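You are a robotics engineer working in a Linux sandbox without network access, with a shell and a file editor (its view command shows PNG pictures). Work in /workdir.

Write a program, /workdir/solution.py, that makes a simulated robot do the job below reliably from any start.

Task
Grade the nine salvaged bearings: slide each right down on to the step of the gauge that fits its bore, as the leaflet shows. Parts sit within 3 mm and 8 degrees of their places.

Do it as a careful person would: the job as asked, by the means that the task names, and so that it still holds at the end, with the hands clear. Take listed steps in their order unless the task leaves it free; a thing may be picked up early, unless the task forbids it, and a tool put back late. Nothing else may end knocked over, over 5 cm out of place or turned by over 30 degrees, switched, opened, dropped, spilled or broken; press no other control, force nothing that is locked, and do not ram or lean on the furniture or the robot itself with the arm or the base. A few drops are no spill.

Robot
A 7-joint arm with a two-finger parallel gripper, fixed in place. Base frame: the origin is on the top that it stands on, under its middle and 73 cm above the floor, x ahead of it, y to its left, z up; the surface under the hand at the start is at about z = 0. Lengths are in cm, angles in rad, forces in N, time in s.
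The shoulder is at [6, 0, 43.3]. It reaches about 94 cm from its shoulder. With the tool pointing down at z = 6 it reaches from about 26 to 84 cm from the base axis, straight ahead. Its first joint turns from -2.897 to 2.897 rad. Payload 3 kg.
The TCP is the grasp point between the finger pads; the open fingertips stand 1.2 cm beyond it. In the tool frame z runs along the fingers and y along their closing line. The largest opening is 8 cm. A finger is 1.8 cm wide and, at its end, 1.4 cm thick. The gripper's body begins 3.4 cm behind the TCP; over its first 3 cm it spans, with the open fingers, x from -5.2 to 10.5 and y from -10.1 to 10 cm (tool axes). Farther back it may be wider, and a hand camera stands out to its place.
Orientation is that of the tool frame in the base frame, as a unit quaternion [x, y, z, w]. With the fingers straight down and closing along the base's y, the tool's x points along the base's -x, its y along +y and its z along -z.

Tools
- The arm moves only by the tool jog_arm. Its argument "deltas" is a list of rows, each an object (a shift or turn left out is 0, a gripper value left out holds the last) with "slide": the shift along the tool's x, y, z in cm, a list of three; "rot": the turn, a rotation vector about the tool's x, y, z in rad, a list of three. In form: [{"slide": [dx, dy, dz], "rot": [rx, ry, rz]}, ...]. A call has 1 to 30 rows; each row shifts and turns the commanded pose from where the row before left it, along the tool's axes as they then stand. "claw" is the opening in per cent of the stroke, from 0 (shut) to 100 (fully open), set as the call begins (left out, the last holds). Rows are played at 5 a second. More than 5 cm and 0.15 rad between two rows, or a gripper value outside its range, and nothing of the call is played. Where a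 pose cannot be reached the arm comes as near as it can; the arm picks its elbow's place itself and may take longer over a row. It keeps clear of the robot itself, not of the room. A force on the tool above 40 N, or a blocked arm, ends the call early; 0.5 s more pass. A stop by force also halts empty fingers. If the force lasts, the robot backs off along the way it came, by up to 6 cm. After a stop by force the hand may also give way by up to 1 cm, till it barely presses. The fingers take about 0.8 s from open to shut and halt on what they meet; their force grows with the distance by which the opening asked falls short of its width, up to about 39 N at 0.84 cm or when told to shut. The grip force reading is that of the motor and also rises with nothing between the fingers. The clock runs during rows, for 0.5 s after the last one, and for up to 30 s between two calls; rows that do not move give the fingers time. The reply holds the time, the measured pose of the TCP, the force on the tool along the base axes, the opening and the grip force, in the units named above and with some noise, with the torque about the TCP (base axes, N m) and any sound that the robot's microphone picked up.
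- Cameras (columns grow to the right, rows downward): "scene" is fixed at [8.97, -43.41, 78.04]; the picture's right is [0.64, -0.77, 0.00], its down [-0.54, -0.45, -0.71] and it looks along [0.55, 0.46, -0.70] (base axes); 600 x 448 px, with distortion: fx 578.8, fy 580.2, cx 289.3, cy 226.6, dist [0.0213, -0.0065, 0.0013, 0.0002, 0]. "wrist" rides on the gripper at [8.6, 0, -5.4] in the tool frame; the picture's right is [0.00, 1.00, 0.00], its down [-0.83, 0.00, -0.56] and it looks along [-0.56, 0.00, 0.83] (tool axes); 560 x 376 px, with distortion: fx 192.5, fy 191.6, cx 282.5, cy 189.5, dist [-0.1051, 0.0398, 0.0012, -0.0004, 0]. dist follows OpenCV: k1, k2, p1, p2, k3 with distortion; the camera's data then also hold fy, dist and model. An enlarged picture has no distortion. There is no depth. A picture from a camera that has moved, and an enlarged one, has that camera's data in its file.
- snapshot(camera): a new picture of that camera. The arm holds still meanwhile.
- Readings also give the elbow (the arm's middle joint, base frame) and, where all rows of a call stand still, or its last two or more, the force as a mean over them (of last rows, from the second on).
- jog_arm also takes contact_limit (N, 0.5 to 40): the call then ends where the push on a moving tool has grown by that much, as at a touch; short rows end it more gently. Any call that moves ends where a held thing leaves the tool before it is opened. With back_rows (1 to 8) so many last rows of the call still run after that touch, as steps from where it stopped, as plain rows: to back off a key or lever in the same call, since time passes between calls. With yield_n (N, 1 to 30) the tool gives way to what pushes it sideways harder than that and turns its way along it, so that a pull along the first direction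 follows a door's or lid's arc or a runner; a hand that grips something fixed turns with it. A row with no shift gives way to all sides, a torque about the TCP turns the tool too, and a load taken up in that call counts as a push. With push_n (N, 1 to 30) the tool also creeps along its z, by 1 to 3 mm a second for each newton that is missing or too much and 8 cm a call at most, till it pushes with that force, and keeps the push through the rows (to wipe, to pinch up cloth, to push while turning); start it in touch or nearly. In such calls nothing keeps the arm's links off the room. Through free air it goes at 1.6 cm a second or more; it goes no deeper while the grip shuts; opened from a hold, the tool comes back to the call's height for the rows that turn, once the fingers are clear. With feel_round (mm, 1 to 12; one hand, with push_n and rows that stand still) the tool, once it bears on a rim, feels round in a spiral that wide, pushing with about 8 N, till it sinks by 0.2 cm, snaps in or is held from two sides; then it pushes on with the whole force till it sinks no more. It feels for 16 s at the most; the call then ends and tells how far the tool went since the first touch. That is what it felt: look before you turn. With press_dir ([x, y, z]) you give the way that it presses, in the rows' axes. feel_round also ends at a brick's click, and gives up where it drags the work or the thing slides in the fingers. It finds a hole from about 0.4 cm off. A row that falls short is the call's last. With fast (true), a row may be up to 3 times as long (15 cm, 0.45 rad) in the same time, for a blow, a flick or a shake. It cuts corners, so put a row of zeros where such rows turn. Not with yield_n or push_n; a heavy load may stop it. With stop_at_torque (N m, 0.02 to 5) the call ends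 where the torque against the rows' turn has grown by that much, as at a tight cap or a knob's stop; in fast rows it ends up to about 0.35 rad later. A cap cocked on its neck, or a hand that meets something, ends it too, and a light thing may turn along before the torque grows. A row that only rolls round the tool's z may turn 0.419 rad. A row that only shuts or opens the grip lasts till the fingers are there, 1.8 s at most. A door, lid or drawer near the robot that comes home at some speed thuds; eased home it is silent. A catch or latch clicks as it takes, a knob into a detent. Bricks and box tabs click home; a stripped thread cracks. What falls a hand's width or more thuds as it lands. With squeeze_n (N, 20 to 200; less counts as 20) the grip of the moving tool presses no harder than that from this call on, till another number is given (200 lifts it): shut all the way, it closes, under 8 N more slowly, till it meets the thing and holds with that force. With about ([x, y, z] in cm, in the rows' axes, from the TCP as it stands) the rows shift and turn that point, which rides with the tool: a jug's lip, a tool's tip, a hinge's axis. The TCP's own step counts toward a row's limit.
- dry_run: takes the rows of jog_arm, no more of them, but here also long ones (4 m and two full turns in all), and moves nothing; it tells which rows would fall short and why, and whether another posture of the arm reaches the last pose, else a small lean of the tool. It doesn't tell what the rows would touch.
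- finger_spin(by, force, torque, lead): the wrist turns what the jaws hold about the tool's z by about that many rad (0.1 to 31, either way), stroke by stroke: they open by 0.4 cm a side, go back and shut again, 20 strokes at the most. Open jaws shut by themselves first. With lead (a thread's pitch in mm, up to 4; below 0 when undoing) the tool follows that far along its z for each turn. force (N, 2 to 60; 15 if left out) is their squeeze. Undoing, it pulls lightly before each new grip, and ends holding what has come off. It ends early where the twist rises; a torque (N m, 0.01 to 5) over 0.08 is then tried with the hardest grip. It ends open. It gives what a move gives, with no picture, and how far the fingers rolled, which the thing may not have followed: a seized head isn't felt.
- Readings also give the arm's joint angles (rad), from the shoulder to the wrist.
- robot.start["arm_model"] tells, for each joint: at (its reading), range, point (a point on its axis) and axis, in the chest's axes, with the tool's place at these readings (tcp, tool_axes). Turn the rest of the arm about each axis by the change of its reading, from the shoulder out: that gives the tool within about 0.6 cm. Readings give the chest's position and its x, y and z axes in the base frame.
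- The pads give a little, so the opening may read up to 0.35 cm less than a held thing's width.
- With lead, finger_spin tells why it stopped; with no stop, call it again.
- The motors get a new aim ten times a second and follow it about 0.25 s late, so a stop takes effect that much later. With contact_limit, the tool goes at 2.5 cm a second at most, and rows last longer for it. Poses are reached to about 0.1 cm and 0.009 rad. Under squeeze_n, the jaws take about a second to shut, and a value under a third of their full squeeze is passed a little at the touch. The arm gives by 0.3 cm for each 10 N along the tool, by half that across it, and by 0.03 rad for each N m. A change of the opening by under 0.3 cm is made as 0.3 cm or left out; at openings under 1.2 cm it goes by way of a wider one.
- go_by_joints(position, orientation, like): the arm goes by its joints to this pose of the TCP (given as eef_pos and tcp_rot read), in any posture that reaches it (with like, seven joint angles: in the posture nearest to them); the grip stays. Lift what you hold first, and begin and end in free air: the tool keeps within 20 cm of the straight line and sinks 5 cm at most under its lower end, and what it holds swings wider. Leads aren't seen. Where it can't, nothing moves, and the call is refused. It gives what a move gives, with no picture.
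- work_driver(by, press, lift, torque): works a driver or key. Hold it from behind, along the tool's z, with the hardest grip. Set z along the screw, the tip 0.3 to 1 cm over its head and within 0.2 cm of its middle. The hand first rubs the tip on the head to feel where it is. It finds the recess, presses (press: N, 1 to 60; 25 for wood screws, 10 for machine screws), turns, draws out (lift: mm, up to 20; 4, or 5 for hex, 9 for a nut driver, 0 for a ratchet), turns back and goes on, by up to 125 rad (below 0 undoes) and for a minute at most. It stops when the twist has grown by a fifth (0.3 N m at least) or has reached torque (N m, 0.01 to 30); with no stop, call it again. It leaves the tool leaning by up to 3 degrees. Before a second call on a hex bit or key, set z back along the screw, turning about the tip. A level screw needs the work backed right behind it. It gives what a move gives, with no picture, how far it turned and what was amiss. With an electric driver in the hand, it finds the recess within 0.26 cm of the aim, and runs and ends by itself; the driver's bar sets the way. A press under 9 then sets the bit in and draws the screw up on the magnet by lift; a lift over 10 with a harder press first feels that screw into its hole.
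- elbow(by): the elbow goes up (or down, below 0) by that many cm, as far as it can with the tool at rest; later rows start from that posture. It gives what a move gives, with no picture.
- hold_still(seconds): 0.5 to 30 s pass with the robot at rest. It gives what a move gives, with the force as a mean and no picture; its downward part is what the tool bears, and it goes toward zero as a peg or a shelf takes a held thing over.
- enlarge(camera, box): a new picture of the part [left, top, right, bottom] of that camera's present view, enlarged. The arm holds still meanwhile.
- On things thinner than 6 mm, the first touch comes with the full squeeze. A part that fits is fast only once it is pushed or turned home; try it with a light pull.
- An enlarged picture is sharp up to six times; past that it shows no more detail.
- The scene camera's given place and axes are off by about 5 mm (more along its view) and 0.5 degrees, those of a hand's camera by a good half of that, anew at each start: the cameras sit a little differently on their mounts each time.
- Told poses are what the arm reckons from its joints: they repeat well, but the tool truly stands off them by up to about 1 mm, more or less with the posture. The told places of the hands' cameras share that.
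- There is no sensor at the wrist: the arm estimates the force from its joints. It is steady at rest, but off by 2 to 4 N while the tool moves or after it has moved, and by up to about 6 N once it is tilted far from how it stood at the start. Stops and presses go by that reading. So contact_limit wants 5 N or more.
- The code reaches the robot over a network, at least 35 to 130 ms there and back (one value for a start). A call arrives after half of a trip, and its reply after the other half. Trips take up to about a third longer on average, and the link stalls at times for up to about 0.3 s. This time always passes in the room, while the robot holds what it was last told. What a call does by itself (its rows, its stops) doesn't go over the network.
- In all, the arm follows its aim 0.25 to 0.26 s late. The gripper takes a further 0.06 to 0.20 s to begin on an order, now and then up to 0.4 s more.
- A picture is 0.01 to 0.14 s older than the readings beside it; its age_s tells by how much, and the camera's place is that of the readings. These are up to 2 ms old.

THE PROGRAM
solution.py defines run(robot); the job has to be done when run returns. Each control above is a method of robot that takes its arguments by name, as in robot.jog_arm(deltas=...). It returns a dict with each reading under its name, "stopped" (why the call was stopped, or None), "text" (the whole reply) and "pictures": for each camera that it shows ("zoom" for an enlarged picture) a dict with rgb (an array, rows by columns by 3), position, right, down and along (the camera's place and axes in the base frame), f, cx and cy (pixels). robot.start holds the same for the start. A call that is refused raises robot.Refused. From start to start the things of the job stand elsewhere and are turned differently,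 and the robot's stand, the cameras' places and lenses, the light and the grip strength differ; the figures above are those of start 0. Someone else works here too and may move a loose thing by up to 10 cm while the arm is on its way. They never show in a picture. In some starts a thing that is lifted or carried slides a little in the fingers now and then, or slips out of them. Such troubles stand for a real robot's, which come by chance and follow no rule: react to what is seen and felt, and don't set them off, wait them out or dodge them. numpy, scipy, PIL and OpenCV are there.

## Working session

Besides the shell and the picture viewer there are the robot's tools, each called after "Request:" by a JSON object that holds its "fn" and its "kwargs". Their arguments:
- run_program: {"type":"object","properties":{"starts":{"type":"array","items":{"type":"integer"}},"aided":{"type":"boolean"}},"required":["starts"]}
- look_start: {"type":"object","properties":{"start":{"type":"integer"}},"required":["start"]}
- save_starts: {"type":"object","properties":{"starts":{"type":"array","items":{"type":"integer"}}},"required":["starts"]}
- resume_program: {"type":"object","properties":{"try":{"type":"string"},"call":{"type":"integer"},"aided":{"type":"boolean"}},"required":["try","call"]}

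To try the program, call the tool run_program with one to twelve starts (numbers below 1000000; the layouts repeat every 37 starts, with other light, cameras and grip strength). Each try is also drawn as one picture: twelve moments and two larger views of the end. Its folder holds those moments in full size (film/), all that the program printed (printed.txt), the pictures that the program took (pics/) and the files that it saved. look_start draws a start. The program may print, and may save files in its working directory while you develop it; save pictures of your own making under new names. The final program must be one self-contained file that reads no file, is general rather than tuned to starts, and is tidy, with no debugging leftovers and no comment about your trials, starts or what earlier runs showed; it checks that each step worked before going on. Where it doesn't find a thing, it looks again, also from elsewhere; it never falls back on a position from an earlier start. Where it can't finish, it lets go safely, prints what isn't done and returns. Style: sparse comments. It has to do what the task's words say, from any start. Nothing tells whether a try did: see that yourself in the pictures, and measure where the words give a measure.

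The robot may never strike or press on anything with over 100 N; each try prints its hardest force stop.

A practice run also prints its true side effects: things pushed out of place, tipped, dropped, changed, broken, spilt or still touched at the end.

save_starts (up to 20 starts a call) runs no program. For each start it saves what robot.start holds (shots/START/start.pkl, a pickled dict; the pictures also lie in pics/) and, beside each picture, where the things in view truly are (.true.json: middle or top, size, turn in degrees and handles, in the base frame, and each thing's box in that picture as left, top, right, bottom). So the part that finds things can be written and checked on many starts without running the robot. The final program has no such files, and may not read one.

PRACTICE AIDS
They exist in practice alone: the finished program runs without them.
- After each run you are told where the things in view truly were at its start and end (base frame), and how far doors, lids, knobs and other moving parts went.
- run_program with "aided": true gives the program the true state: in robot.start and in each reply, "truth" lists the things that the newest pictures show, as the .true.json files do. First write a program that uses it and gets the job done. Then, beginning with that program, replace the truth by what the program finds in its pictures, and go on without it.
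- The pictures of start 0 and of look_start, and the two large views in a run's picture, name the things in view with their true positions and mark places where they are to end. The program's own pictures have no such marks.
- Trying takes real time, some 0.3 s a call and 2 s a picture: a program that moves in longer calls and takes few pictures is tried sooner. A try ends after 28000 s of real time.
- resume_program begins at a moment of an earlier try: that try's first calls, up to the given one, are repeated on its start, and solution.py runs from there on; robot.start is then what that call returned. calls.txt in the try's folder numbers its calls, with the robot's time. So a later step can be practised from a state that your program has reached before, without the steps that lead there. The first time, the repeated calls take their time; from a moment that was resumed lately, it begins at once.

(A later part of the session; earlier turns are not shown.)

```bash
cd /workdir/dev; cat p2_vision.py
```

```text
class Picture:
    def __init__(self, data, mount=np.zeros(6), offset=0):
        self.data = data
        self.rgb = cv2.GaussianBlur(np.asarray(data['rgb'], np.float32), (0, 0), 0.8)
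        self.size = np.array(self.rgb.shape[1::-1])
        self.focal = np.array([data['f'], data.get('fy', data['f'])])
        self.centre = np.array([data['cx'], data['cy']])
        self.told_position = np.array(data['position'], float) - offset
        self.told_axes = turn(rotvec(np.stack([data['right'], data['down'], data['along']], 1)))
        self.remount(mount)

    def remount(self, mount):
        self.position = self.told_position + self.told_axes @ mount[:3]
        self.axes = self.told_axes @ turn(mount[3:])

    def tool(self):
        axes = self.told_axes @ CAMERA.axes.T
        return Pose(self.told_position - axes @ CAMERA.position, axes)

    def project(self, points):
        rays = (points - self.position) @ self.axes
        xy = np.clip(rays[..., :2] / np.maximum(rays[..., 2:], 1e-6), -9, 9)
        if self.data.get('dist') is not None:
            k1, k2, p1, p2, k3 = self.data['dist']
            x, y = xy[..., 0], xy[..., 1]
            r = x * x + y * y
            gain = 1 + r * (k1 + r * (k2 + r * k3))
            xy = np.stack([x * gain + 2 * p1 * x * y + p2 * (r + 2 * x * x),
                           y * gain + 2 * p2 * x * y + p1 * (r + 2 * y * y)], -1)
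        return xy * self.focal + self.centre

    def shows(self, pixels, border=3):
        return ((pixels >= border) & (pixels < self.size - 1 - border)).all(-1)

    def scale(self, point):
        return self.focal[0] / np.maximum((point - self.position) @ self.axes[:, 2], 1.0)

    def sample(self, pixels, image=None):
        pixels = pixels.astype(np.float32)
        return cv2.remap(self.rgb if image is None else image, pixels[..., 0], pixels[..., 1],
                         cv2.INTER_LINEAR, borderMode=cv2.BORDER_REPLICATE)

    def across(self, points, tangents):
        pixels = self.project(points)
        along = unit(self.project(points + 0.01 * tangents) - pixels)
        return pixels, along[..., ::-1] * [1, -1]

    def edges(self, pixels, normals, reach):
        """Offset and strength of the best edge within reach along each normal."""
        steps = span(reach + 1, 0.5)
        line = self.sample(pixels[:, None] + steps[:, None] * normals[:, None])
        slope = np.linalg.norm(line[:, 2:] - line[:, :-2], axis=2)
        left, mid, right = slope[:, :-2], slope[:, 1:-1], slope[:, 2:]
        steps = steps[2:-2]
        merit = np.sqrt(mid) * ((mid >= left) & (mid > right)) * np.exp(-(steps / reach) ** 2)
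        best = np.arange(len(pixels)), merit.argmax(1)
        bend = np.minimum(left[best] - 2 * mid[best] + right[best], -1e-6)
        offset = steps[best[1]] + np.clip(0.25 * (left[best] - right[best]) / bend, -0.5, 0.5)
        return offset, mid[best] * (merit[best] > 0) * self.shows(pixels)

    def edge_match(self, pixels, normals, width):
        """How well each row of points lies on edges, from 0 to 1."""
        step = self.sample(pixels + width * normals) - self.sample(pixels - width * normals)
        return (np.sqrt(np.minimum(np.linalg.norm(step, axis=-1) / 80, 1)) * self.shows(pixels)).mean(-1)


def fit_edges(picture, model, guess, reaches, stiffness):
    """Fit parameters to the picture's edges. model(x) gives points and their tangents; the stiffness pulls x to 0."""
    x = np.array(guess, float)
    for reach in reaches:
        pixels, normals = picture.across(*model(x))
        offset, strength = picture.edges(pixels, normals, reach)
        effect = np.array([((picture.project(model(x + d)[0]) - pixels) * normals).sum(1) for d in 1e-4 * np.eye(len(x))]) / 1e-4
        weight = 1.0 * (strength > 3.5)
        for _ in range(6):
            step = np.linalg.solve(effect * weight @ effect.T + stiffness, effect @ (weight * offset) - stiffness @ x)
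            weight = (strength > 3.5) / np.hypot(1, (offset - step @ effect) / 0.4)
        x += step
    return x


def on_edges(picture, points, tangents):
    pixels, normals = picture.across(points, tangents)
    offset, strength = picture.edges(pixels, normals, 2.5)
    return (strength > 3.5) * np.exp(-(offset / 0.9) ** 2)


def outline_pairs(corners, margin, count):
    """Points just inside and just outside a rectangle's sides."""
    inside, outside = [], []
    for i in range(4):
        a, b, c = corners[i], corners[(i + 1) % 4], corners[(i + 2) % 4]
        line = a + np.linspace(0.1, 0.9, count)[:, None] * (b - a)
        inside.append(line + margin * unit(c - b))
        outside.append(line - margin * unit(c - b))
    return np.concatenate(inside), np.concatenate(outside)


def rectangle(size):
    return size * np.array([[-1, -1, 1], [1, -1, 1], [1, 1, 1], [-1, 1, 1]])


def outline_scores(pictures, corners, contrast, poses, margin, count):
    points = np.concatenate(outline_pairs(corners, margin, count))
    scores = []
    for chunk in np.array_split(poses, len(poses) // 4000 + 1):
        world = points @ turn(chunk[:, 2:] * UP).transpose(0, 2, 1) + (chunk * [1, 1, 0])[:, None]
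        total, seen = 0, 0
        for picture in pictures:
            pixels = picture.project(world)
            inside, outside = np.split(np.log(picture.sample(pixels) + 5), 2, axis=1)
            valid = np.logical_and(*np.split(picture.shows(pixels), 2, axis=1))
            total = total + np.tanh(contrast(inside - outside)) * valid
            seen = seen + valid
        scores.append((total / np.maximum(seen, 1)).mean(1))
    return np.concatenate(scores)


def fit_outline(pictures, corners, contrast, poses, step, finest):
    """The best of the poses for a flat rectangle, refined, and its score."""
    pose = poses[outline_scores(pictures, corners, contrast, poses, step, 6).argmax()]
    lever = np.abs(corners[:, 0]).max()
    while step > finest:
        step /= 2
        poses = pose + grid(*[span(3, 1)] * 3) * [step, step, step / lever]
        scores = outline_scores(pictures, corners, contrast, poses, 1.5 * step, 16)
        pose = poses[scores.argmax()]
    return pose, outline_scores(pictures, corners, contrast, pose[None], 1.0, 16)[0]


def green_on_orange(change):
    return np.minimum((change[..., 1] - change[..., 0]) / 0.2, -change[..., 0] / 0.3)


def orange_on_wood(change):
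    return (change[..., 0] + change[..., 1] - change[..., 2]) / 0.4


def white_on_room(change):
    return np.minimum(change[..., 2], change[..., 1]) / 0.6


def find_plate(picture):
    poses = grid(span(90, 2), span(90, 2), np.radians(np.arange(0, 180, 10)))
    poses = poses[picture.shows(picture.project(poses * [1, 1, 0] + PLATE[2] * UP))]
    poses = poses[np.abs(np.hypot(poses[:, 0], poses[:, 1]) - 55) < 35]
    if not len(poses):
        return None, 0.0
    return fit_outline([picture], rectangle(PLATE), green_on_orange, poses, 2.0, 0.2)


def find_leaflet(pictures, gauge):
    beside = grid(span(22, 2), np.arange(18, 44, 2.0), np.radians(span(30, 5)))
    poses = np.c_[placed(gauge, beside * [1, 1, 0])[:, :2], beside[:, 2] + gauge[2]]
    return fit_outline(pictures, LEAFLET_FACE, white_on_room, poses, 2.0, 0.15)


def find_board(pictures, gauge):
    poses = gauge + grid(span(10, 1), span(10, 1), np.radians(span(10, 2)))
    return fit_outline(pictures, rectangle(BOARD), orange_on_wood, poses, 1.0, 0.1)


def post_edges(post, foot, camera, first_step=1):
    """The chamfers' circles that the camera can see, relative to the post's foot."""
    out = spokes(40)
    radii, tops = STEP_RADII[post], STEP_TOPS[post]
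    eye = camera - foot
    points, tangents = [], []
    for step in range(first_step, 4):
        flat = out * (radii[step] - CHAMFER) + tops[step] * UP
        rim = out * radii[step] + (tops[step] - CHAMFER) * UP
        facing = (unit(out + UP) * unit(eye - rim)).sum(1)
        for circle, seen in (flat, np.abs(facing - 0.1) > 0.15), (rim, facing > 0.25):
            for above in range(step + 1, 4):
                for z in np.linspace(tops[above - 1], tops[above], 6):
                    crossing = circle + (eye - circle) * ((z - circle[0, 2]) / (eye[2] - circle[0, 2]))
                    seen = seen & (np.linalg.norm(crossing[:, :2], axis=1) > radii[above] + 0.03)
            points.append(circle[seen])
            tangents.append(np.cross(UP, out)[seen])
    return np.concatenate(points), np.concatenate(tangents)


def locate_post(picture, post, foot, search, depth, first_step=1):
    """The post's foot and the fit's score. It is sought so far across and along the line of sight."""
    points, tangents = post_edges(post, foot, picture.position, first_step)
    normals = picture.across(points + foot, tangents)[1]
    sight = tip_to(unit(picture.position - foot - 7 * UP))
    pixel = 1 / picture.scale(foot + 7 * UP)
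    shifts = grid(span(search, 2 * pixel), span(search, 2 * pixel), span(depth, 0.3)) @ sight.T
    scores = [picture.edge_match(picture.project(points + foot + chunk[:, None]), normals, 1.2)
              for chunk in np.array_split(shifts, len(shifts) // 4000 + 1)]
    start = foot + shifts[np.concatenate(scores).argmax()]
    points, tangents = post_edges(post, start, picture.position, first_step)
    stiffness = sight * [0.01, 0.01, (0.03 + depth) ** -3] @ sight.T
    found = foot + fit_edges(picture, lambda x: (points + foot + x, tangents), start - foot, (3, 2, 2), stiffness)
    return found, on_edges(picture, points + found, tangents).mean()


def calibrate(sightings, gauge):
    """From (picture, post, foot) sightings: the camera's error on its mount, the gauge's pose, and each misfit in cm."""
    seen = []
    for picture, post, foot in sightings:
        points = post_edges(post, foot, picture.position)[0][::6]
        seen.append((points, picture.project(points + foot), picture.scale(foot + 7.5 * UP)))

    def misfits(x):
        for (picture, post, _), (points, pixels, scale) in zip(sightings, seen):
            picture.remount(x[:6])
            yield (picture.project(points + placed(x[6:], POST_PLACES[post])) - pixels).ravel() / scale / np.sqrt(len(points))

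    def residuals(x):
        return np.concatenate([*misfits(x), 0.025 * x[:3] / 0.3, 0.025 * x[3:6] / 0.006])

    x = least_squares(residuals, np.r_[np.zeros(6), gauge], x_scale='jac').x
    return x[:6], x[6:], np.array([np.linalg.norm(misfit) for misfit in misfits(x)])


def face_radii(kind):
    """Edges on a bearing's face: the outer rim, the seal's two borders and the bore's rim."""
    wall = kind.outer - kind.bore
    return 0.998 * np.array([kind.outer - 0.07, kind.outer - 0.22 * wall, kind.bore + 0.2 * wall, kind.bore + 0.05])


def face_edges(kind, top, normal, count=48):
    frame = np.swapaxes(tip_to(normal), -1, -2)
    out = spokes(count)
    points = (face_radii(kind)[:, None, None] * out).reshape(-1, 3)
    return top[..., None, :] + points @ frame, np.tile(out[:, [1, 0, 2]] * [-1, 1, 0], (4, 1)) @ frame


def has_colour(picture, kind, tops, normals):
    band = face_radii(kind)[1:3].mean() * spokes(24) @ tip_to(normals).transpose(0, 2, 1)
    red, green, blue = np.log(picture.sample(picture.project(tops[:, None] + band)) + 5).transpose(2, 0, 1)
    colours = np.select([np.median(red - green, 1) > 0.48, np.median(blue - green, 1) > 0.04], ['red', 'blue'], 'black')
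    return colours == kind.colour


def fit_ring(picture, guess, reaches):
    kind, frame = guess.kind, tip_to(guess.normal)

    def pose(x):
        return guess.top + x[:3], unit(frame @ [x[3], x[4], 1])

    top, normal = pose(fit_edges(picture, lambda x: face_edges(kind, *pose(x)), np.zeros(5), reaches, np.diag([1, 1, 1, 20, 20])))
    rim, outer, inner, bore = on_edges(picture, *face_edges(kind, top, normal)).reshape(4, -1).mean(1)
    valid = angle(normal, picture.position - top) < 1.2 and has_colour(picture, kind, top[None], normal[None])[0]
    return Ring(kind, top, normal, valid * (0.7 * np.sqrt(outer * inner) + 0.3 * np.sqrt(rim * bore)))


def find_ellipses(picture):
    """Ellipses along the zero crossings of band-passed brightness and colour."""
    red, green, blue = np.log(picture.rgb + 12).transpose(2, 0, 1)
    found = []
    for channel in green, red - green, blue - red:
        for fine, wide in (0.6, 2.5), (1.2, 7.0):
            band = cv2.GaussianBlur(channel, (0, 0), fine) - cv2.GaussianBlur(channel, (0, 0), wide)
            for level in -0.04, 0.04:
                contours = cv2.findContours((band > level).astype(np.uint8), cv2.RETR_LIST, cv2.CHAIN_APPROX_NONE)[0]
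                for contour in contours:
                    n = len(contour)
                    if n < 28:
                        continue
                    pieces = [(0, n)] + [(i * n // 6, n // 2) for i in range(6) if n >= 80]
                    pieces += [(i * n // 8, n // 4) for i in range(8) if n >= 200]
                    for first, length in pieces:
                        arc = np.roll(contour[:, 0], -first, 0)[:length].astype(np.float32)
                        (x, y), (a, b), tilt = cv2.fitEllipse(arc)
                        if not 8 < max(a, b) < picture.size[0] or min(a, b) < 0.33 * max(a, b) or length < 0.6 * (a + b):
                            continue
                        cos, sin = np.cos(np.radians(tilt)), np.sin(np.radians(tilt))
                        axes = np.array([[cos, -sin], [sin, cos]])
                        miss = np.hypot(*((arc - [x, y]) @ axes / [a, b]).T).std() * min(a, b)
                        if miss < 0.45 + 0.004 * max(a, b):
                            found.append((miss / np.sqrt(length), np.array([x, y]), axes * [a / 2, b / 2]))
                            if length == n:
                                break
    ellipses, kept = [], np.zeros((0, 3))
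    for _, middle, shape in sorted(found, key=lambda item: item[0]):
        key = np.r_[middle, np.linalg.norm(shape)]
        if (np.linalg.norm(kept - key, axis=1) > 0.8 + 0.02 * key[2]).all():
            ellipses.append((middle, shape))
            kept = np.r_[kept, key[None]]
    return ellipses


def circle_poses(picture, middle, shape):
    """The two circles of radius 1 that look like this ellipse: (centre seen from the camera, normal)."""
    to_unit = np.linalg.inv(shape) @ np.c_[np.diag(picture.focal), picture.centre - middle]
    (neg, low, high), axes = np.linalg.eigh(to_unit.T @ to_unit - np.outer(UP, UP))
    a, b = np.sqrt(max(high - low, 0) / (high - neg)), np.sqrt((low - neg) / (high - neg))
    poses = []
    for sign in 1, -1:
        normal = sign * a * axes[:, 2] + b * axes[:, 0]
        centre = (sign * a * neg * axes[:, 2] + b * high * axes[:, 0]) / np.sqrt(-neg * high)
        centre = centre * np.sign(centre[2])
        poses.append((picture.axes @ centre, picture.axes @ normal * -np.sign(normal @ centre)))
    return poses


def look_alike(picture, a, b):
    """Whether two rings would be one and the same in this picture."""
    sizes = [ring.kind.outer / np.linalg.norm(ring.top - picture.position) for ring in (a, b)]
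    return (a.kind.colour == b.kind.colour and abs(np.log(sizes[0] / sizes[1])) < 0.15
            and angle(a.top - picture.position, b.top - picture.position) < 0.5 * sizes[0])


def find_rings(picture, kinds, doubt):
    """Bearings of these kinds in the picture, best first. doubt(ring) tells how far a pose is from a possible one."""
    circles = [pose for ellipse in find_ellipses(picture) for pose in circle_poses(picture, *ellipse)]
    if not circles:
        return []
    centres, normals = map(np.array, zip(*circles))
    guesses = []
    for kind in kinds:
        for radius in face_radii(kind)[:3]:
            tops = picture.position + radius * centres
            widths = np.maximum(1.0, 0.04 * picture.scale(tops))[:, None, None]
            scores = picture.edge_match(*picture.across(*face_edges(kind, tops, normals, 24)), widths)
            likely = (scores > 0.3) & (tops[:, 2] > -2) & has_colour(picture, kind, tops, normals)
            guesses += [Ring(kind, tops[i], normals[i], scores[i]) for i in np.flatnonzero(likely)]
    rings, tried = [], []
    for guess in sorted(guesses, key=lambda ring: -ring.score):
        distance = np.linalg.norm(guess.top - picture.position)
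        if any(ring.score > 0.8 and angle(ring.top - picture.position, guess.top - picture.position) * distance
               < guess.kind.bore and not look_alike(picture, ring, guess) for ring in rings):
            continue
        alike = [g for g in tried if g.kind == guess.kind and look_alike(picture, g, guess)]
        if len(alike) > 3 or sum(angle(g.normal, guess.normal) < 0.2 for g in alike) > 1 or doubt(guess) > 0.3 + 0.08 * distance:
            continue
        tried.append(guess)
        ring = fit_ring(picture, guess, (3, 3, 2, 2))
        if ring.score > 0.5 and doubt(ring) < 0.3 + 0.02 * distance:
            rings.append(ring)
    return sorted(rings, key=lambda ring: 0.1 * (angle(ring.normal, UP) + doubt(ring)) - ring.score)
```

```bash
cd /workdir/dev; cat p3_world.py p4_plan.py
```

```text
def box_distance(points, low, high):
    gap = np.maximum(low - points, points - high)
    return np.linalg.norm(np.maximum(gap, 0), axis=-1) + np.minimum(gap.max(-1), 0)


def disc_distance(points, top, normal, radius, depth):
    offset = points - top
    height = offset @ normal
    out = np.sqrt(np.maximum((offset * offset).sum(-1) - height ** 2, 0)) - radius
    over = np.abs(height + depth / 2) - depth / 2
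    return np.hypot(np.maximum(out, 0), np.maximum(over, 0)) + np.minimum(np.maximum(out, over), 0)


def box_points(low, high, spacing, padding):
    """Rows of (x, y, z, padding) all over a box."""
    points = grid(*[np.linspace(a, b, int(np.ceil((b - a) / spacing)) + 1) for a, b in zip(low, high)])
    points = points[(np.isclose(points, low) | np.isclose(points, high)).any(1)]
    return np.c_[points, np.full(len(points), padding)]


HAND_BODY = np.concatenate([
    box_points([-1.7, -10.2, -3.4], [1.7, 10.2, -3.4], 1.03, 0.1),
    box_points([-2.1, -10.2, -6.5], [2.1, 10.2, -4.6], 2.1, 0.25),
    box_points([-2.6, -10.2, -11.0], [2.6, 10.2, -8.5], 2.7, 0.5),
    box_points([-5.2, -2.0, -8.2], [-3.0, 2.0, -4.6], 2.0, 0.4),
    box_points([7.8, -1.3, -8.3], [11.0, 1.3, -4.9], 1.8, 0.3),
    [[x, 0, -10.5 + 0.35 * x, 1.5] for x in (3, 5, 7)],
    [[0, y, -13, 2.5] for y in (-7, 8)],
    [[0, 0, z, 4.8] for z in (-14, -17, -20, -23)],
])


def hand_points(opening, held=None):
    side = opening / 2
    finger = np.concatenate([box_points([-0.9, side, -0.6], [0.9, side + 1.4, 1.2], 0.7, 0),
                             box_points([-1.05, side, -3.4], [1.05, side + 2.6, -1.2], 1.2, 0.1)])
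    parts = [HAND_BODY, finger, finger * [1, -1, 1, 1]]
    if held is not None:
        disc = grid(span(1, 0.25), span(1, 0.25), [0]) * held.kind.outer
        disc = disc[np.linalg.norm(disc, axis=1) <= held.kind.outer] @ tip_to(held.normal).T
        parts.append(np.c_[disc + held.top - held.kind.width * held.normal, np.full(len(disc), 0.1)])
    return np.concatenate(parts)


def underside(ring):
    out = spokes(24) @ tip_to(ring.normal).T
    radii = np.linspace(ring.kind.bore + 0.1, ring.kind.outer - 0.03, 3)
    return ring.top - ring.kind.width * ring.normal + np.concatenate([r * out for r in radii])


class World:
    """What is known to stand on the table, as signed distances."""

    def __init__(self):
        self.gauge = self.board = self.leaflet = None
        self.loose, self.seated, self.last_seen = {}, {}, {}

    def feet(self):
        return placed(self.gauge, POST_PLACES)

    def seat(self, kind):
        return Ring(kind, self.feet()[kind.post] + (STEP_TOPS[kind.post, kind.step - 1] + kind.width) * UP, UP, 1)

    def to_ground(self, points):
        if self.board is None:
            return points[..., 2]
        return np.minimum(points[..., 2], box_distance(local(self.board, points), -BOARD, BOARD))

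    def to_parts(self, points, padding=0.0, skip=None):
        """Distance to the gauge and the bearings, less the padding, up to 3 cm."""
        distance = np.full(points.shape[:-1], 3.0)
        low = points[..., 2] - padding < STEP_TOPS.max() + 3
        if self.gauge is None or not low.any():
            return distance
        points, padding = points[low], np.broadcast_to(padding, low.shape)[low]
        discs = [(foot + top * UP, UP, radius, top) for foot, tops, radii in zip(self.feet(), STEP_TOPS, STEP_RADII)
                 for top, radius in zip(tops, radii)]
        discs += [(ring.top, ring.normal, ring.kind.outer, ring.kind.width)
                  for ring in [*self.loose.values(), *self.seated.values()] if ring.kind != skip]
        nearest = box_distance(local(self.gauge, points), -PLATE, PLATE)
        reach = 3 + padding.max()
        bounds = points.min(0) - reach, points.max(0) + reach
        for disc, away in zip(discs, box_distance(np.array([disc[0] for disc in discs]), *bounds)):
            if away < disc[2] + 1.5:
                nearest = np.minimum(nearest, disc_distance(points, *disc))
        distance[low] = np.minimum(nearest - padding, 3)
        return distance

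    def to_leaflet(self, points):
        if self.leaflet is None:
            return points[..., 2] - LEAFLET_FACE[2, 2]
        points = local(self.leaflet, points)
        low, high = LEAFLET_FACE[0], LEAFLET_FACE[2]
        front = (points - low) @ unit(np.cross([1, 0, 0], high - low))
        return np.maximum(front, box_distance(points, low, np.array([high[0], -low[1], high[2]])))

    @staticmethod
    def to_stand(points):
        plate = box_distance(points, np.array([-19, -13, 7]), np.array([15, 21.5, 10]))
        column = np.hypot(points[..., 0] - 6, points[..., 1]) - 9.3
        return np.minimum(plate, np.maximum(column, points[..., 2] - 52))

    def to_tall(self, points):
        return np.minimum(self.to_leaflet(points) - 1.0, self.to_stand(points) - 1.5)

    def room(self, points, padding, skip=None):
        """The least room that each row of points has to the ground, and to everything else."""
        rest = np.minimum(self.to_parts(points, padding, skip), self.to_tall(points) - padding)
        return (self.to_ground(points) - padding).min(-1), rest.min(-1)

    def doubt(self, ring):
        """How far the ring is from resting on something, be it another bearing that it hides."""
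        points = underside(ring)
        gap = np.minimum(self.to_ground(points), self.to_parts(points, skip=ring.kind)).min()
        return min(abs(gap), abs(gap - 1.2) + 0.2)

    def settled(self, ring):
        """The ring, levelled if it nearly is, and raised out of what it lies on."""
        if angle(ring.normal, UP) < 0.05:
            ring = ring._replace(normal=UP)
        return ring._replace(top=ring.top + max(-self.to_ground(underside(ring)).min(), 0) * ring.normal)


class Arm:
    def __init__(self, robot):
        self.robot = robot
        model, chest = robot.start['arm_model'], np.array(robot.start['chest position'])
        self.zero = np.array(model['at'])
        self.pivots, self.hinges = np.array(model['point']) + chest, unit(np.array(model['axis']))
        self.home = Pose(np.array(model['tcp']) + chest, turn(rotvec(np.array(model['tool_axes']).T)))
        # Near its limits the arm swings its elbow out.
        self.limits = np.array(model['range']).T + np.array([[0.1, 0.1, 0.1, 0.5, 0.1, 0.15, 0.12], [-0.11] * 7])
        self.aim = None
        self.read(robot.start)

    def read(self, reply):
        """Take in a reply. Rows start from the commanded pose, which is tracked here as the aim."""
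        self.pose = Pose(np.array(reply['eef_pos'], float), Rotation.from_quat(reply['tcp_rot']).as_matrix())
        self.joints, self.width = np.array(reply['joint angles'], float), reply['width']
        if self.aim is None or reply['stopped']:
            self.aim = self.pose
        miss, twist = self.pose.position - self.aim.position, rotvec(self.pose.axes @ self.aim.axes.T)
        gain = 0.4 if np.linalg.norm(miss) < 0.11 and np.linalg.norm(twist) < 0.014 else 1.0
        self.aim = Pose(self.aim.position + gain * miss, turn(gain * twist) @ self.aim.axes)
        return not reply['stopped'] and np.linalg.norm(miss) < 0.5 and np.linalg.norm(twist) < 0.05

    def forward(self, joints):
        """Tool poses, joint pivots and joint axes for rows of joint angles."""
        axes, shift = np.tile(np.eye(3), (len(joints), 1, 1)), 0
        pivots, hinges = [], []
        for j in range(7):
            pivots.append(axes @ self.pivots[j] + shift)
            hinges.append(axes @ self.hinges[j])
            axes = axes @ turn(np.outer(joints[:, j] - self.zero[j], self.hinges[j]))
            shift = pivots[-1] - axes @ self.pivots[j]
        return Pose(axes @ self.home.position + shift, axes @ self.home.axes), np.stack(pivots, 1), np.stack(hinges, 1)

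    def solve(self, goals, seeds=None):
        """Joint angles with the elbow up for rows of poses, and how strained they are (infinite if out of reach)."""
        if seeds is None:
            wrist = goals.position - 20 * goals.axes[:, :, 2]
            azimuth = np.arctan2(wrist[:, 1], wrist[:, 0] - self.pivots[0, 0])
            heading = np.arctan2(-goals.axes[:, 0, 1], goals.axes[:, 1, 1])
            seeds = np.tile([0, 0.4, 0, 1.9, 0, 0.9, 0], (len(azimuth), 1))
            seeds[:, 0], seeds[:, 6] = azimuth, (azimuth - heading + 3.93) % (2 * np.pi) - 3.93
        joints = np.clip(seeds, *self.limits)
        for pull in [2.0] * 10 + [0.5] * 5 + [0.0] * 10:
            tool, pivots, hinges = self.forward(joints)
            error = np.c_[goals.position - tool.position, 20 * rotvec(goals.axes @ tool.axes.transpose(0, 2, 1))]
            effect = np.concatenate([np.cross(hinges, tool.position[:, None] - pivots), 20 * hinges], 2)
            ease = pull * np.array([0, 0, 4, 0, 1, 0, 0])
            step = np.linalg.solve(effect @ effect.transpose(0, 2, 1) + np.diag(ease + 0.5),
                                   effect @ error[..., None] - (ease * joints)[..., None])[..., 0]
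            joints = np.clip(joints + step / np.maximum(1, np.abs(step).max(1, keepdims=True) / 0.4), *self.limits)
        spare = np.minimum(joints - self.limits[0], self.limits[1] - joints)
        strain = (3 * np.maximum(0.3 - spare, 0).sum(1) + 2 * np.maximum(0.35 - joints[:, 5], 0)
                  + 0.4 * np.abs(joints[:, 4]) + np.abs(joints[:, 2]))
        return joints, np.where(np.linalg.norm(error, axis=1) < 0.05, strain, np.inf)

    def rows(self, poses, step=4.0, twist=0.13):
        rows, start = [], self.aim
        for pose in poses:
            shift, spin = pose.position - start.position, rotvec(start.axes.T @ pose.axes)
            count = int(np.ceil(max(np.linalg.norm(shift) / step, np.linalg.norm(spin) / twist, 1)))
            rows += [{'slide': (shift @ start.axes @ turn(spin * i / count) / count).tolist(), 'rot': (spin / count).tolist()}
                     for i in range(count)]
            start = pose
        return rows

    def can_follow(self, poses):
        poses = poses[::-(len(poses) // 30 + 1)][::-1]
        try:
            return 'would fall short' not in self.robot.dry_run(deltas=self.rows(poses, np.inf, np.inf))
        except self.robot.Refused:
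            return False

    def move(self, poses, step=4.0, **options):
        """Go through the poses on straight lines; False if stopped or short of them."""
        rows = self.rows(poses, step)
        for first in range(0, len(rows), 30):
            for row in rows[first:first + 30]:
                self.aim = Pose(self.aim.position + self.aim.axes @ row['slide'], self.aim.axes @ turn(row['rot']))
            if not self.read(self.robot.jog_arm(deltas=rows[first:first + 30], **options)):
                return False
        return True

    def raise_elbow(self, joints):
        """Bring the elbow back up if it has drifted away from where this posture has it."""
        planned, actual = self.forward(np.array([joints, self.joints]))[1][:, 3]
        if np.linalg.norm(planned - actual) > 7 and planned[2] > actual[2] + 0.5:
            with suppress(self.robot.Refused):
                self.read(self.robot.elbow(by=float(planned[2] - actual[2])))

    def grip(self, opening):
        self.read(self.robot.jog_arm(deltas=[{'slide': [0, 0, 0]}] * 6, claw=min(100.0, float(12.5 * opening))))
HEADINGS = np.radians(np.arange(-180, 180, 15))
PITCHES = np.radians(np.arange(10, 86, 5))


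def opening_for(kind):
    return 2 * kind.outer + 1.1


def grasped(kind, pitch):
    """The bearing in the tool frame, gripped so that the pads end just above its underside."""
    axes = hand_axes(0.0, pitch)
    corner = axes @ [-0.9, 0, 1.2]
    top = [max(corner[0] - 0.3, 0), 0, corner[2] - 0.15 + kind.width]
    return Ring(kind, top @ axes, UP @ axes, 1)


def grasp_poses(ring, option):
    """Standoff, knee and goal of a grasp; the way in is plumb or along the fingers."""
    heading, pitch, along_fingers = option
    axes = tip_to(ring.normal) @ hand_axes(heading, pitch)
    goal = Pose(ring.top - axes @ grasped(ring.kind, pitch).top, axes)
    knee = shifted(goal, 1.8 * UP)
    return [shifted(knee, 6 * (-axes[:, 2] if along_fingers else UP)), knee, goal]


def carrying(held, heading, top):
    """The tool pose that holds the bearing level with its top there."""
    axes = turn(heading * UP) @ tip_to(TOOL_DOWN @ held.normal).T @ TOOL_DOWN
    return Pose(top - axes @ held.top, axes)


def placing_poses(held, top, clear, option):
    """Standoff (with the place in the camera's view), hover and goal for bringing the bearing's top there."""
    heading, short = option
    hover = carrying(held, heading, np.r_[top[:2], clear + 0.8 + held.kind.width])
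    ahead = -turn(heading * UP)[:, 0]
    camera = ahead @ hover.axes @ (CAMERA.position - held.top)
    back = max(camera, camera + 1.65 * (held.kind.outer - camera) + 2)
    return [shifted(hover, 1.3 * UP - back * ahead), hover, carrying(held, heading, top + short * UP)]


def stacked(poses):
    return Pose(*map(np.array, zip(*poses)))


def along(poses):
    """Closely spaced poses on the lines between poses that share their axes."""
    return stacked([Pose(position, a.axes) for a, b in zip(poses, poses[1:]) for position in
                    np.linspace(a.position, b.position, int(np.linalg.norm(b.position - a.position) / 0.9) + 2)])


class Planner:
    def __init__(self, arm, world):
        self.arm, self.world = arm, world

    def hand_room(self, poses, points, skip=None):
        cloud = poses.position[:, None] + points[:, :3] @ poses.axes.transpose(0, 2, 1)
        return self.world.room(cloud, points[:, 3], skip)

    def arm_room(self, joints):
        _, pivots, hinges = self.arm.forward(joints)
        elbow, wrist, side = pivots[:, 3], pivots[:, 5], 6 * hinges[:, 5]
        balls = [wrist + share * (elbow - wrist) for share in (0, 0.2, 0.4)] + [wrist + side, wrist - side]
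        return np.minimum(*self.world.room(np.stack(balls, 1), 6.0))

    def hidden(self, pose, target, radius):
        """How far the stand or the leaflet come into the camera's view of the target."""
        eye = pose.position + pose.axes @ CAMERA.position
        share = np.linspace(0.2, 1, 17)
        line = target + share[:, None] * (eye - target)
        return max((radius * (1 - share) - self.world.to_tall(line) - 1).max(), 0)

    def ranked(self, options, lines, costs, judge):
        """Plans for the reachable options, cheapest first. judge(option, poses) adds to the cost and may be slow."""
        joints, strain = self.arm.solve(stacked([poses[-1] for poses in lines]))
        first, more = self.arm.solve(stacked([poses[0] for poses in lines]), joints)
        costs = costs + strain + 0.5 * more + 0.1 * np.abs(first - self.arm.joints).sum(1)
        costs[np.minimum(self.arm_room(joints), self.arm_room(first)) < 0] = np.inf
        queue = sorted((cost, False, i) for i, cost in enumerate(costs))
        while queue and queue[0][0] < np.inf:
            cost, judged, i = heapq.heappop(queue)
            if judged:
                yield Plan(cost, options[i], first[i], lines[i])
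            else:
                heapq.heappush(queue, (cost + judge(options[i], lines[i]), True, i))

    def views(self, target, direction, distance, points):
        options = grid(HEADINGS, np.radians([5, 20, 35, 50, 65]), np.radians([3, 20]))
        heading, pitch, rise = options.T
        axes = hand_axes(heading, pitch)
        sights = np.einsum('nij,nj->ni', axes @ CAMERA.axes, np.c_[0 * rise, -np.sin(rise), np.cos(rise)])
        lines = [[Pose(*pose)] for pose in zip(target - distance * sights - axes @ CAMERA.position, axes)]

        def judge(option, poses):
            if min(self.hand_room(stacked(poses), points)) < 1.2:
                return np.inf
            return self.hidden(poses[0], target, 5)

        return self.ranked(options, lines, 5 * angle(-sights, direction) + 0.5 * rise, judge)

    def grasp_cost(self, ring, option, poses):
        line, points = along(poses), hand_points(opening_for(ring.kind))
        ground, rest = self.hand_room(line, points, ring.kind)
        cloud = line.position[:, None] + points[:, :3] @ poses[0].axes.T
        own = disc_distance(cloud, ring.top, ring.normal, ring.kind.outer, ring.kind.width)
        on_post = np.linalg.norm((self.world.feet() - ring.top)[:, :2], axis=1).min() < ring.kind.outer
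        if ground.min() < 0.05 or rest.min() < 0.05 or own.min() < 0.25 or on_post and option[2]:
            return np.inf
        return 3 * max(0.9 - rest.min(), 0) + 2 * self.hidden(poses[0], ring.top, ring.kind.outer)

    def grasps(self, ring):
        kind = ring.kind
        options = grid(HEADINGS, PITCHES, [0, 1])
        onward = {}

        def judge(option, poses):
            cost, pitch = self.grasp_cost(ring, option, poses), option[1]
            if cost < np.inf and pitch not in onward:
                plan = next(self.seatings(grasped(kind, pitch)), None)
                onward[pitch] = 20 if plan is None else 0.5 * plan.cost
            return cost + onward.get(pitch, 0)

        lines = [grasp_poses(ring, option) for option in options]
        slope = np.abs([poses[0].axes[2, 1] for poses in lines])
        liked = np.radians(45 if kind.step == 1 else 35)
        return self.ranked(options, lines, 2 * np.abs(options[:, 1] - liked) + 0.4 * options[:, 2] + 3 * slope, judge)

    def placings(self, held, top, clear):
        options = grid(HEADINGS, [0, 0.5, 1.0])

        def judge(option, poses):
            ground, rest = self.hand_room(along(poses), hand_points(opening_for(held.kind)), held.kind)
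            if ground.min() < 0 or rest.min() < 0.05:
                return np.inf
            return 3 * max(0.45 - rest.min(), 0)

        return self.ranked(options, [placing_poses(held, top, clear, option) for option in options], 4 * options[:, 1], judge)

    def seatings(self, held):
        return self.placings(held, self.world.seat(held.kind).top, STEP_TOPS[held.kind.post, 3])

    def detours(self, joints):
        """The posture itself and higher ones to get there from."""
        tool = self.arm.forward(joints[None])[0]
        rises = np.array([[5], [11], [18], [27]]) * UP
        raised, strain = self.arm.solve(Pose(tool.position + rises, np.repeat(tool.axes, 4, 0)), np.tile(joints, (4, 1)))
        high = np.array([joints[0], -0.05, 0, 2.2, 0, 0.9, joints[6]])
        return [joints, *raised[strain < np.inf], *[joints + share * (high - joints) for share in (0.35, 0.7, 1)]]

    def route(self, goal, points):
        """Tool poses on a clear way to this posture, or None."""
        ends = np.array([self.arm.joints, goal])

        def survey(joints):
            tool = self.arm.forward(joints)[0]
            return tool, np.minimum(np.minimum(*self.hand_room(tool, points)), self.arm_room(joints))

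        end_tools, end_rooms = survey(ends)
        legs = {}

        def leg(a, b):
            key = a.tobytes() + b.tobytes()
            if key not in legs:
                tool, room = survey(np.linspace(a, b, int((np.abs(b - a) @ [6, 6, 3, 4, 2, 2, 1]) * 6) + 2))
                away = np.linalg.norm(tool.position[:, None] - end_tools.position, axis=2)
                clear = (room >= np.minimum((end_rooms - 0.15 + 0.15 * away).min(1), 2.2)).all()
                legs[key] = [Pose(*pose) for pose in zip(*tool)] if clear else None
            return legs[key]

        ways = [[ends[0], a, b, goal] for a in self.detours(ends[0]) for b in self.detours(goal)]
        for way in sorted(ways, key=lambda way: np.linalg.norm(np.diff(way, axis=0) * [2, 2, 1, 2, 1, 1, 0.5], axis=1).sum()):
            steps = [(a, b) for a, b in zip(way, way[1:]) if a is not b]
            if all(leg(*step) for step in steps):
                return [pose for step in steps for pose in thinned(leg(*step))]
        return None


def thinned(poses):
    """As few of these poses as make rows of full length, and a halt at the last."""
    kept = [poses[0]]
    for pose, following in zip(poses[1:], poses[2:]):
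        if (np.linalg.norm(following.position - kept[-1].position) > 4
                or np.linalg.norm(rotvec(following.axes @ kept[-1].axes.T)) > 0.13):
            kept.append(pose)
    return kept[1:] + [poses[-1]] * 2
```

```bash
cd /workdir/dev; cat p5_job.py; cat debug.py
```

```text
class Job:
    def __init__(self, robot):
        self.robot, self.arm, self.world = robot, Arm(robot), World()
        self.planner = Planner(self.arm, self.world)
        self.lens = Picture(robot.start['pictures']['wrist'])
        self.mount = np.zeros(6)
        self.offset = self.camera_offset(self.lens.data)
        self.held = None
        self.way_out = []

    def camera_offset(self, data):
        return data['position'] - self.arm.pose.position - self.arm.pose.axes @ CAMERA.position

    def picture(self, data):
        self.offset += 0.25 * (self.camera_offset(data) - self.offset)
        return Picture(data, self.mount, self.offset)

    def snapshot(self):
        return self.picture(self.robot.snapshot(camera='wrist')['pictures']['wrist'])

    def zoom(self, target, radius):
        ray = (target - self.arm.pose.position - self.arm.pose.axes @ CAMERA.position) @ self.arm.pose.axes @ CAMERA.axes
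        point = self.lens.position + self.lens.axes @ (ray - self.mount[:3])
        size = self.lens.size
        half = size * np.clip(radius * self.lens.scale(point) / size[1], 1 / 12, 1 / 2)
        middle = np.clip(self.lens.project(point), half, size - half)
        box = [int(round(v)) for v in np.r_[middle - half, middle + half]]
        return self.picture(self.robot.enlarge(camera='wrist', box=box)['pictures']['zoom'])

    def points(self):
        return hand_points(self.arm.width, self.held)

    def move(self, poses, step=4.0, **options):
        """Move the tool; True if it arrived. Raises Retry if the bearing has left the fingers."""
        arrived = self.arm.move(poses, step, **options)
        if self.held is not None and (not arrived or self.arm.width < 2 * self.held.kind.outer - 0.3):
            self.arm.grip(0)
            if self.arm.width < 0.5:
                self.world.last_seen[self.held.kind] = self.arm.pose.position * [1, 1, 0]
                self.held = None
                raise Retry('it slipped out of the fingers')
        return arrived

    def go(self, plans, opening=None):
        """Travel to the first pose of the best plan that the arm can carry out."""
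        points = self.points() if opening is None else np.r_[self.points(), hand_points(opening)]
        for plan in islice(plans, 25):
            route = self.planner.route(plan.joints, points)
            if route and self.arm.can_follow(route + plan.poses):
                options = {} if opening is None else {'claw': float(12.5 * opening)}
                if not self.move(route, **options) and not self.move(route[-1:], 1.0, contact_limit=TOUCH):
                    raise Retry('the arm did not get there')
                self.arm.raise_elbow(plan.joints)
                return plan
        raise Retry('no clear way for the arm')

    def look_at(self, target, direction, distance):
        self.go(self.planner.views(target, unit(direction), distance, self.points()))

    def rise(self, height):
        self.move([shifted(self.arm.aim, max(height - self.arm.aim.position[2], 0) * UP)])

    def find_gauge(self):
        """Place the gauge, the leaflet and the board, and calibrate the camera on the posts."""
        guesses = [find_plate(Picture(data)) for data in self.robot.start['pictures'].values()]
        places = [gauge * [1, 1, 0] for gauge, score in sorted(guesses, key=lambda guess: -guess[1]) if score > 0.35]
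        places += [55 * spokes(8)[i] for i in (0, 1, -1, 2, -2)]
        if self.world.gauge is not None:
            places.insert(0, self.world.gauge * [1, 1, 0])
        for place in places:
            try:
                self.look_at(place, UP, 42)
                overview = self.snapshot()
                gauge, score = find_plate(overview)
                if score > 0.45:
                    self.world.gauge = self.oriented(gauge)
                    return self.measure_table(overview)
            except Retry:
                continue
        raise Retry('the gauge was not found')

    def oriented(self, gauge):
        """The plate's pose or its half turn, whichever has the posts in their order."""
        turned = gauge + [0, 0, np.pi]
        picture = self.zoom(placed(gauge, [0, 0, 7]), 11)
        scores = [sum(locate_post(picture, post, placed(pose, POST_PLACES[post]), 1.0, 0.3)[1] for post in (0, 2))
                  for pose in (gauge, turned)]
        return gauge if scores[0] > scores[1] else turned

    def measure_table(self, overview):
        world = self.world
        pictures = [overview]
        for side in world.gauge, world.gauge + [0, 0, np.pi]:
            self.look_at(placed(side, [0, 22, 12]), turn(side[2] * UP) @ [0, -0.7, 1], 38)
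            pictures.append(self.snapshot())
            leaflet, score = find_leaflet(pictures, side)
            if score > 0.4:
                world.leaflet = leaflet
                break
        else:
            raise Retry('the leaflet was not found')
        self.calibrate_camera()
        for picture in pictures:
            picture.remount(self.mount)
        world.leaflet = find_leaflet(pictures, side)[0]
        world.board = find_board(pictures, world.gauge)[0]

    def calibrate_camera(self):
        sightings = []
        for side, distance in CALIBRATION_VIEWS:
            feet = self.world.feet()
            try:
                self.look_at(feet[1] + 7.5 * UP, turn((self.world.gauge[2] + side) * UP) @ [0.45, 0, 1], distance)
            except Retry:
                continue
            for post in 0, 2:
                picture = self.zoom(feet[post] + 7.5 * UP, 3.6)
                foot, score = locate_post(picture, post, feet[post], 1.2, 0.6)
                if score > 0.5:
                    sightings.append((picture, post, foot))
            while len(sightings) >= 6:
                mount, gauge, misfit = calibrate(sightings, self.world.gauge)
                if misfit.max() < 0.07:
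                    self.mount, self.world.gauge = mount, gauge
                    return
                del sightings[misfit.argmax()]
        raise Retry('the posts could not be measured')

    def note_rings(self, picture):
        """Update the loose bearings from a picture, and return those that it shows."""
        world, seen = self.world, {}
        for ring in find_rings(picture, [kind for kind in KINDS if kind not in world.seated], world.doubt):
            if ring.kind not in seen and not any(look_alike(picture, ring, other)
                                                 for other in [*seen.values(), *world.seated.values()]):
                seen[ring.kind] = world.loose[ring.kind] = world.settled(ring)
                world.last_seen[ring.kind] = ring.top * [1, 1, 0]
        return seen

    def scan(self, spot, direction=UP):
        try:
            self.look_at(spot + 2 * UP, direction, 27)
        except Retry:
            return
        self.note_rings(self.zoom(spot + 2 * UP, 12))

    def survey(self):
        for spot in placed(self.world.board, [[-24, 8, 0], [-24, -8, 0], [23, -8, 0], [23, 8, 0]]):
            self.scan(spot)

    def find(self, kind):
        """Look for the bearing where it was last seen, then ever farther off, from above and from the side."""
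        world = self.world
        last = world.last_seen.get(kind, world.gauge * [1, 1, 0])
        spots = placed(world.board, grid(span(48, 16), span(32, 16), [0]))
        spots = [spot for spot in spots if np.linalg.norm(spot) < 98 and world.to_tall(spot + 8 * UP) > -3]
        spots = [last] + sorted(spots, key=lambda spot: np.linalg.norm(spot - last))
        slants = [UP + 0.8 * out for out in spokes(3)]
        views = [(spot, UP) for spot in spots[:7]] + [(spot, slant) for slant in slants for spot in spots[:1]]
        views += [(spot, UP) for spot in spots[7:]] + [(spot, slant) for slant in slants[:2] for spot in spots[1:16]]
        for view in views:
            if kind in world.loose:
                return
            self.scan(*view)
        if kind not in world.loose:
            raise Lost('it was not found')

    def approach(self, kind):
        """Bring the open fingers to a standoff from the bearing, and return the poses that lead to the grasp."""
        for _ in range(4):
            expected = self.world.loose[kind]
            plan = self.go(self.planner.grasps(expected), opening_for(kind))
            ring = self.note_rings(self.zoom(expected.top, kind.outer + 3.5)).get(kind)
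            if ring is None:
                del self.world.loose[kind]
                raise Retry('it is not where it was seen')
            poses = grasp_poses(ring, plan.option)
            close = np.linalg.norm(ring.top - expected.top) < 1.0 and angle(ring.normal, expected.normal) < 0.15
            if close and self.planner.grasp_cost(ring, plan.option, poses) < np.inf:
                return poses, grasped(kind, plan.option[1])
        raise Retry('its place is unclear')

    def pick(self, kind):
        (standoff, knee, goal), held = self.approach(kind)
        self.way_out = [standoff]
        if not self.move([standoff, knee], 1.0, contact_limit=TOUCH):
            raise Retry('the hand touched something on its way in')
        self.way_out = [knee, standoff]
        if not self.move([goal], 0.3, contact_limit=TOUCH):
            raise Retry('the fingers touched something')
        self.arm.grip(0)
        del self.world.loose[kind]
        if abs(self.arm.width - 2 * kind.outer + 0.1) > 0.25:
            self.arm.grip(opening_for(kind))
            raise Retry('the fingers did not close on it')
        self.held = held
        self.withdraw()

    def withdraw(self):
        poses, self.way_out = self.way_out, []
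        for pose in poses:
            self.move([pose], 1.5)

    def measure_held(self):
        """Measure how the bearing sits in the fingers."""
        kind = self.held.kind
        guess = ring_in_base(self.held, self.arm.pose)
        picture = self.zoom(guess.top, kind.outer + 1.0)

        def doubt(ring):
            inside = ring_in_tool(ring, picture.tool())
            middle = inside.top - kind.width / 2 * inside.normal
            return max(abs(middle[1]), np.linalg.norm(middle) - 2.2, abs(inside.normal[1]))

        rings = find_rings(picture, [kind], doubt)
        if not rings:
            raise Retry('it cannot be seen in the fingers')
        self.held = ring_in_tool(rings[0], picture.tool())

    def measure_post(self, kind):
        """The seat's place as the camera sees it from here."""
        foot = self.world.feet()[kind.post]
        first = max(kind.step - 1, 1)
        picture = self.zoom(foot + STEP_TOPS[kind.post, first:].mean() * UP, STEP_RADII[kind.post, first] + 1.3)
        found, score = locate_post(picture, kind.post, foot, 0.6, 0.05, first)
        if score < 0.45:
            return None
        return self.world.seat(kind).top + (found - foot) * [1, 1, 0]

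    def slide_on(self, kind):
        step_top, tip = STEP_TOPS[kind.post, [kind.step, 3]]
        for nudge in NUDGES:
            self.measure_held()
            plan = self.go(self.planner.seatings(self.held))
            seat = self.measure_post(kind)
            if seat is None:
                self.find_gauge()
                continue
            seat = seat + turn(plan.option[0] * UP) @ nudge
            standoff, hover, goal = placing_poses(self.held, seat, tip, plan.option)
            self.move([shifted(hover, 1.3 * UP), hover], 1.5)
            before = self.held
            self.measure_held()
            if np.linalg.norm(self.held.top - before.top) > 0.4 or angle(self.held.normal, before.normal) > 0.1:
                self.move([shifted(hover, 2 * UP)], 1.5)
                continue
            standoff, hover, goal = placing_poses(self.held, seat, tip, plan.option)
            self.way_out = [shifted(hover, 1.3 * UP)]
            entry = shifted(goal, (step_top + 0.5 + kind.width - seat[2] - plan.option[1]) * UP)
            if self.move([hover, hover, entry], 0.5, contact_limit=TOUCH):
                if self.move([shifted(goal, -0.05 * UP)], 0.2, contact_limit=TOUCH):
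                    return self.let_go()
                self.measure_held()
                ring = ring_in_base(self.held, self.arm.pose)
                if ring.top[2] - kind.width < step_top - 0.7:
                    return self.let_go()
            self.withdraw()
        raise Retry('it does not go on to its step')

    def let_go(self):
        self.arm.grip(opening_for(self.held.kind))
        self.held = None
        self.withdraw()

    def check_seated(self, kind):
        seat = self.world.seat(kind)
        for side in None, -1.2, 0.6, 2.6:
            if side is not None:
                self.look_at(seat.top, turn((self.world.gauge[2] + side) * UP) @ [0.35, 0, 1], 19)
            picture = self.zoom(seat.top, kind.outer + 1.5)
            for ring in [fit_ring(picture, seat, (5, 3, 2))] + find_rings(picture, [kind], self.world.doubt):
                if ring.score > 0.5 and np.linalg.norm(ring.top - seat.top) < 0.27 and angle(ring.normal, UP) < 0.1:
                    self.world.seated[kind] = seat
                    return
        self.world.last_seen[kind] = seat.top * [1, 1, 0]
        raise Retry('it is not down on its step')

    def put_down(self):
        """Lay the held bearing on a free spot of the board."""
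        world, kind = self.world, self.held.kind
        spots = placed(world.board, grid(span(24, 4), span(10, 5), [BOARD[2]]))
        free = np.minimum(world.to_parts(spots + UP, kind.outer), world.to_tall(spots + 8 * UP) - 8)
        order = np.argsort(np.abs(np.linalg.norm(spots, axis=1) - 50) - 10 * np.minimum(free, 3))
        for spot in spots[order[free[order] > 1]][:6]:
            try:
                plan = self.go(self.planner.placings(self.held, spot + kind.width * UP, 5))
            except Retry:
                if self.held is None:
                    return
                continue
            self.way_out = plan.poses[1:2]
            self.move(plan.poses[1:], 0.5, contact_limit=TOUCH)
            world.loose[kind] = Ring(kind, spot + kind.width * UP, UP, 1)
            world.last_seen[kind] = spot * [1, 1, 0]
            return self.let_go()

    def recover(self):
        try:
            self.withdraw()
            if self.held is not None:
                self.put_down()
        except Retry:
            pass

    def grade(self, kind):
        for _ in range(8):
            try:
                if self.held is None:
                    self.find(kind)
                    self.pick(kind)
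                self.slide_on(kind)
                self.check_seated(kind)
                return True
            except Retry as reason:
                print(f'{kind.name} bearing: {reason}')
                self.recover()
                if isinstance(reason, Lost):
                    break
        return False

    def run(self):
        self.rise(38)
        self.find_gauge()
        self.survey()
        for kind in KINDS:
            if all(other in self.world.seated for other in KINDS if other.post == kind.post and other.step < kind.step):
                self.grade(kind)


def run(robot):
    job = Job(robot)
    try:
        job.run()
    except (Retry, robot.Refused) as reason:
        print(f'Stopped: {reason}')
    job.rise(22)
    missing = [kind.name for kind in KINDS if kind not in job.world.seated]
    print('Not seated: ' + ', '.join(missing) if missing else 'All nine bearings are seated.')


import pickle, time, traceback
np.set_printoptions(precision=2, suppress=True, linewidth=200)
LOG = []
LIMIT = 900
T0 = time.time()
TRUTH = {}
NPIC = [0]
def _wrap(owner, name, show):
    f = getattr(owner, name) if not isinstance(owner, dict) else owner[name]
    def g(*a, **k):
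        t = time.process_time()
        r = f(*a, **k)
        try:
            m = show(r, *a, **k)
            if m is not None: print('  [%4.0f %.1f] %s:' % (time.time() - T0, time.process_time() - t, name), m, flush=True)
        except Exception: traceback.print_exc()
        return r
    if isinstance(owner, dict): owner[name] = g
    else: setattr(owner, name, g)
def _err(ring):
    t = TRUTH.get(ring.kind.name + ' bearing')
    c = ring.top - ring.kind.width / 2 * ring.normal
    s = '%s %.2f c %s tilt %.1f' % (ring.kind.name, ring.score, c, np.degrees(angle(ring.normal, UP)))
    return s if t is None else s + ' ERR %s/%s' % (c - t['centre'], t['tilt'])
def _perr(p, name):
    t = TRUTH.get(name)
    if p is None: return None
    return np.r_[p[:2], np.degrees(p[2])] if t is None else ('ERR', np.r_[p[:2] - t['centre'][:2], (np.degrees(p[2]) - t['yaw'] + 180) % 360 - 180])
class Spy:
    def __init__(s, robot):
        s.r = robot; s.start = robot.start; s.Refused = robot.Refused
        for t in robot.start.get('truth') or []: TRUTH[t['name']] = t
    def __getattr__(s, n):
        def f(**k):
            if time.time() - T0 > LIMIT: raise KeyError('watchdog')
            r = getattr(s.r, n)(**k)
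            for t in r.get('truth') or []: TRUTH[t['name']] = t
            if r.get('pictures'): NPIC[0] += 1; next(iter(r['pictures'].values()))['n'] = NPIC[0]
            if r.get('stopped'): print('    STOP', n, r['stopped'][:90], r.get('eef_pos'), r.get('force'), r.get('width'))
            if 'would fall short' in r: print('    DRY', r['would fall short'])
            extra = [k for k in r if k not in s.start and k not in ('truth', 'would fall short', 'mean force') and not k.startswith('joints') and r[k] != '']
            if extra: print('    EXTRA', {k: r[k] for k in extra})
            return r
        return f
G = globals()
_n = lambda p: '#%s' % p.data.get('n')
_wrap(G, 'find_plate', lambda r, p: (_n(p), _perr(r[0], 'bearing gauge'), round(float(r[1]), 2)))
_wrap(G, 'find_leaflet', lambda r, *a: (_perr(r[0], 'leaflet'), round(float(r[1]), 2)))
_wrap(G, 'find_board', lambda r, *a: (_perr(r[0], 'bearing board'), round(float(r[1]), 2)))
def _lp(r, p, post, foot, *a):
    LOG.append(('post', p.data.get('n'), p.position, p.axes, post, foot, a, r)); return '%s post %d shift %s score %.2f' % (_n(p), post, r[0] - foot, r[1])
_wrap(G, 'locate_post', _lp)
_wrap(G, 'calibrate', lambda r, *a: (r[0][:3], 1000 * r[0][3:], _perr(r[1], 'bearing gauge'), 10 * r[2]))
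def _fr(r, p, kinds, pl):
    best = {}
    for x in r: best.setdefault(x.kind, x)
    LOG.append(('rings', p.data.get('n'), p.position, p.axes, [k.name for k in kinds], pl.__name__, [(x.kind.name, x.top, x.normal, x.score) for x in r], dict(TRUTH)))
    return _n(p) + ' ' + pl.__name__ + ''.join('\n        ' + _err(x) for x in best.values())
_wrap(G, 'find_rings', _fr)
_wrap(Job, 'go', lambda r, j, *a: 'cost %.1f opt %s at %s q %s plan-q %s' % (r.cost, np.degrees(r.option), j.arm.pose.position, j.arm.joints, j.arm.joints - r.joints))
_wrap(Job, 'measure_held', lambda r, j: 'top %s pitch %.1f roll %.1f w %.2f' % (j.held.top, np.degrees(np.arctan2(j.held.normal[0], -j.held.normal[2])), np.degrees(j.held.normal[1]), j.arm.width))
_wrap(Job, 'grade', lambda r, j, k: '======== %s %s %s' % (k.name, r, TRUTH.get(k.name + ' bearing', {}).get('centre')))
_run = run
def run(robot):
    try: _run(Spy(robot))
    except Exception: traceback.print_exc(file=__import__('sys').stdout)
    pickle.dump(LOG, open('log.pkl', 'wb'))
```

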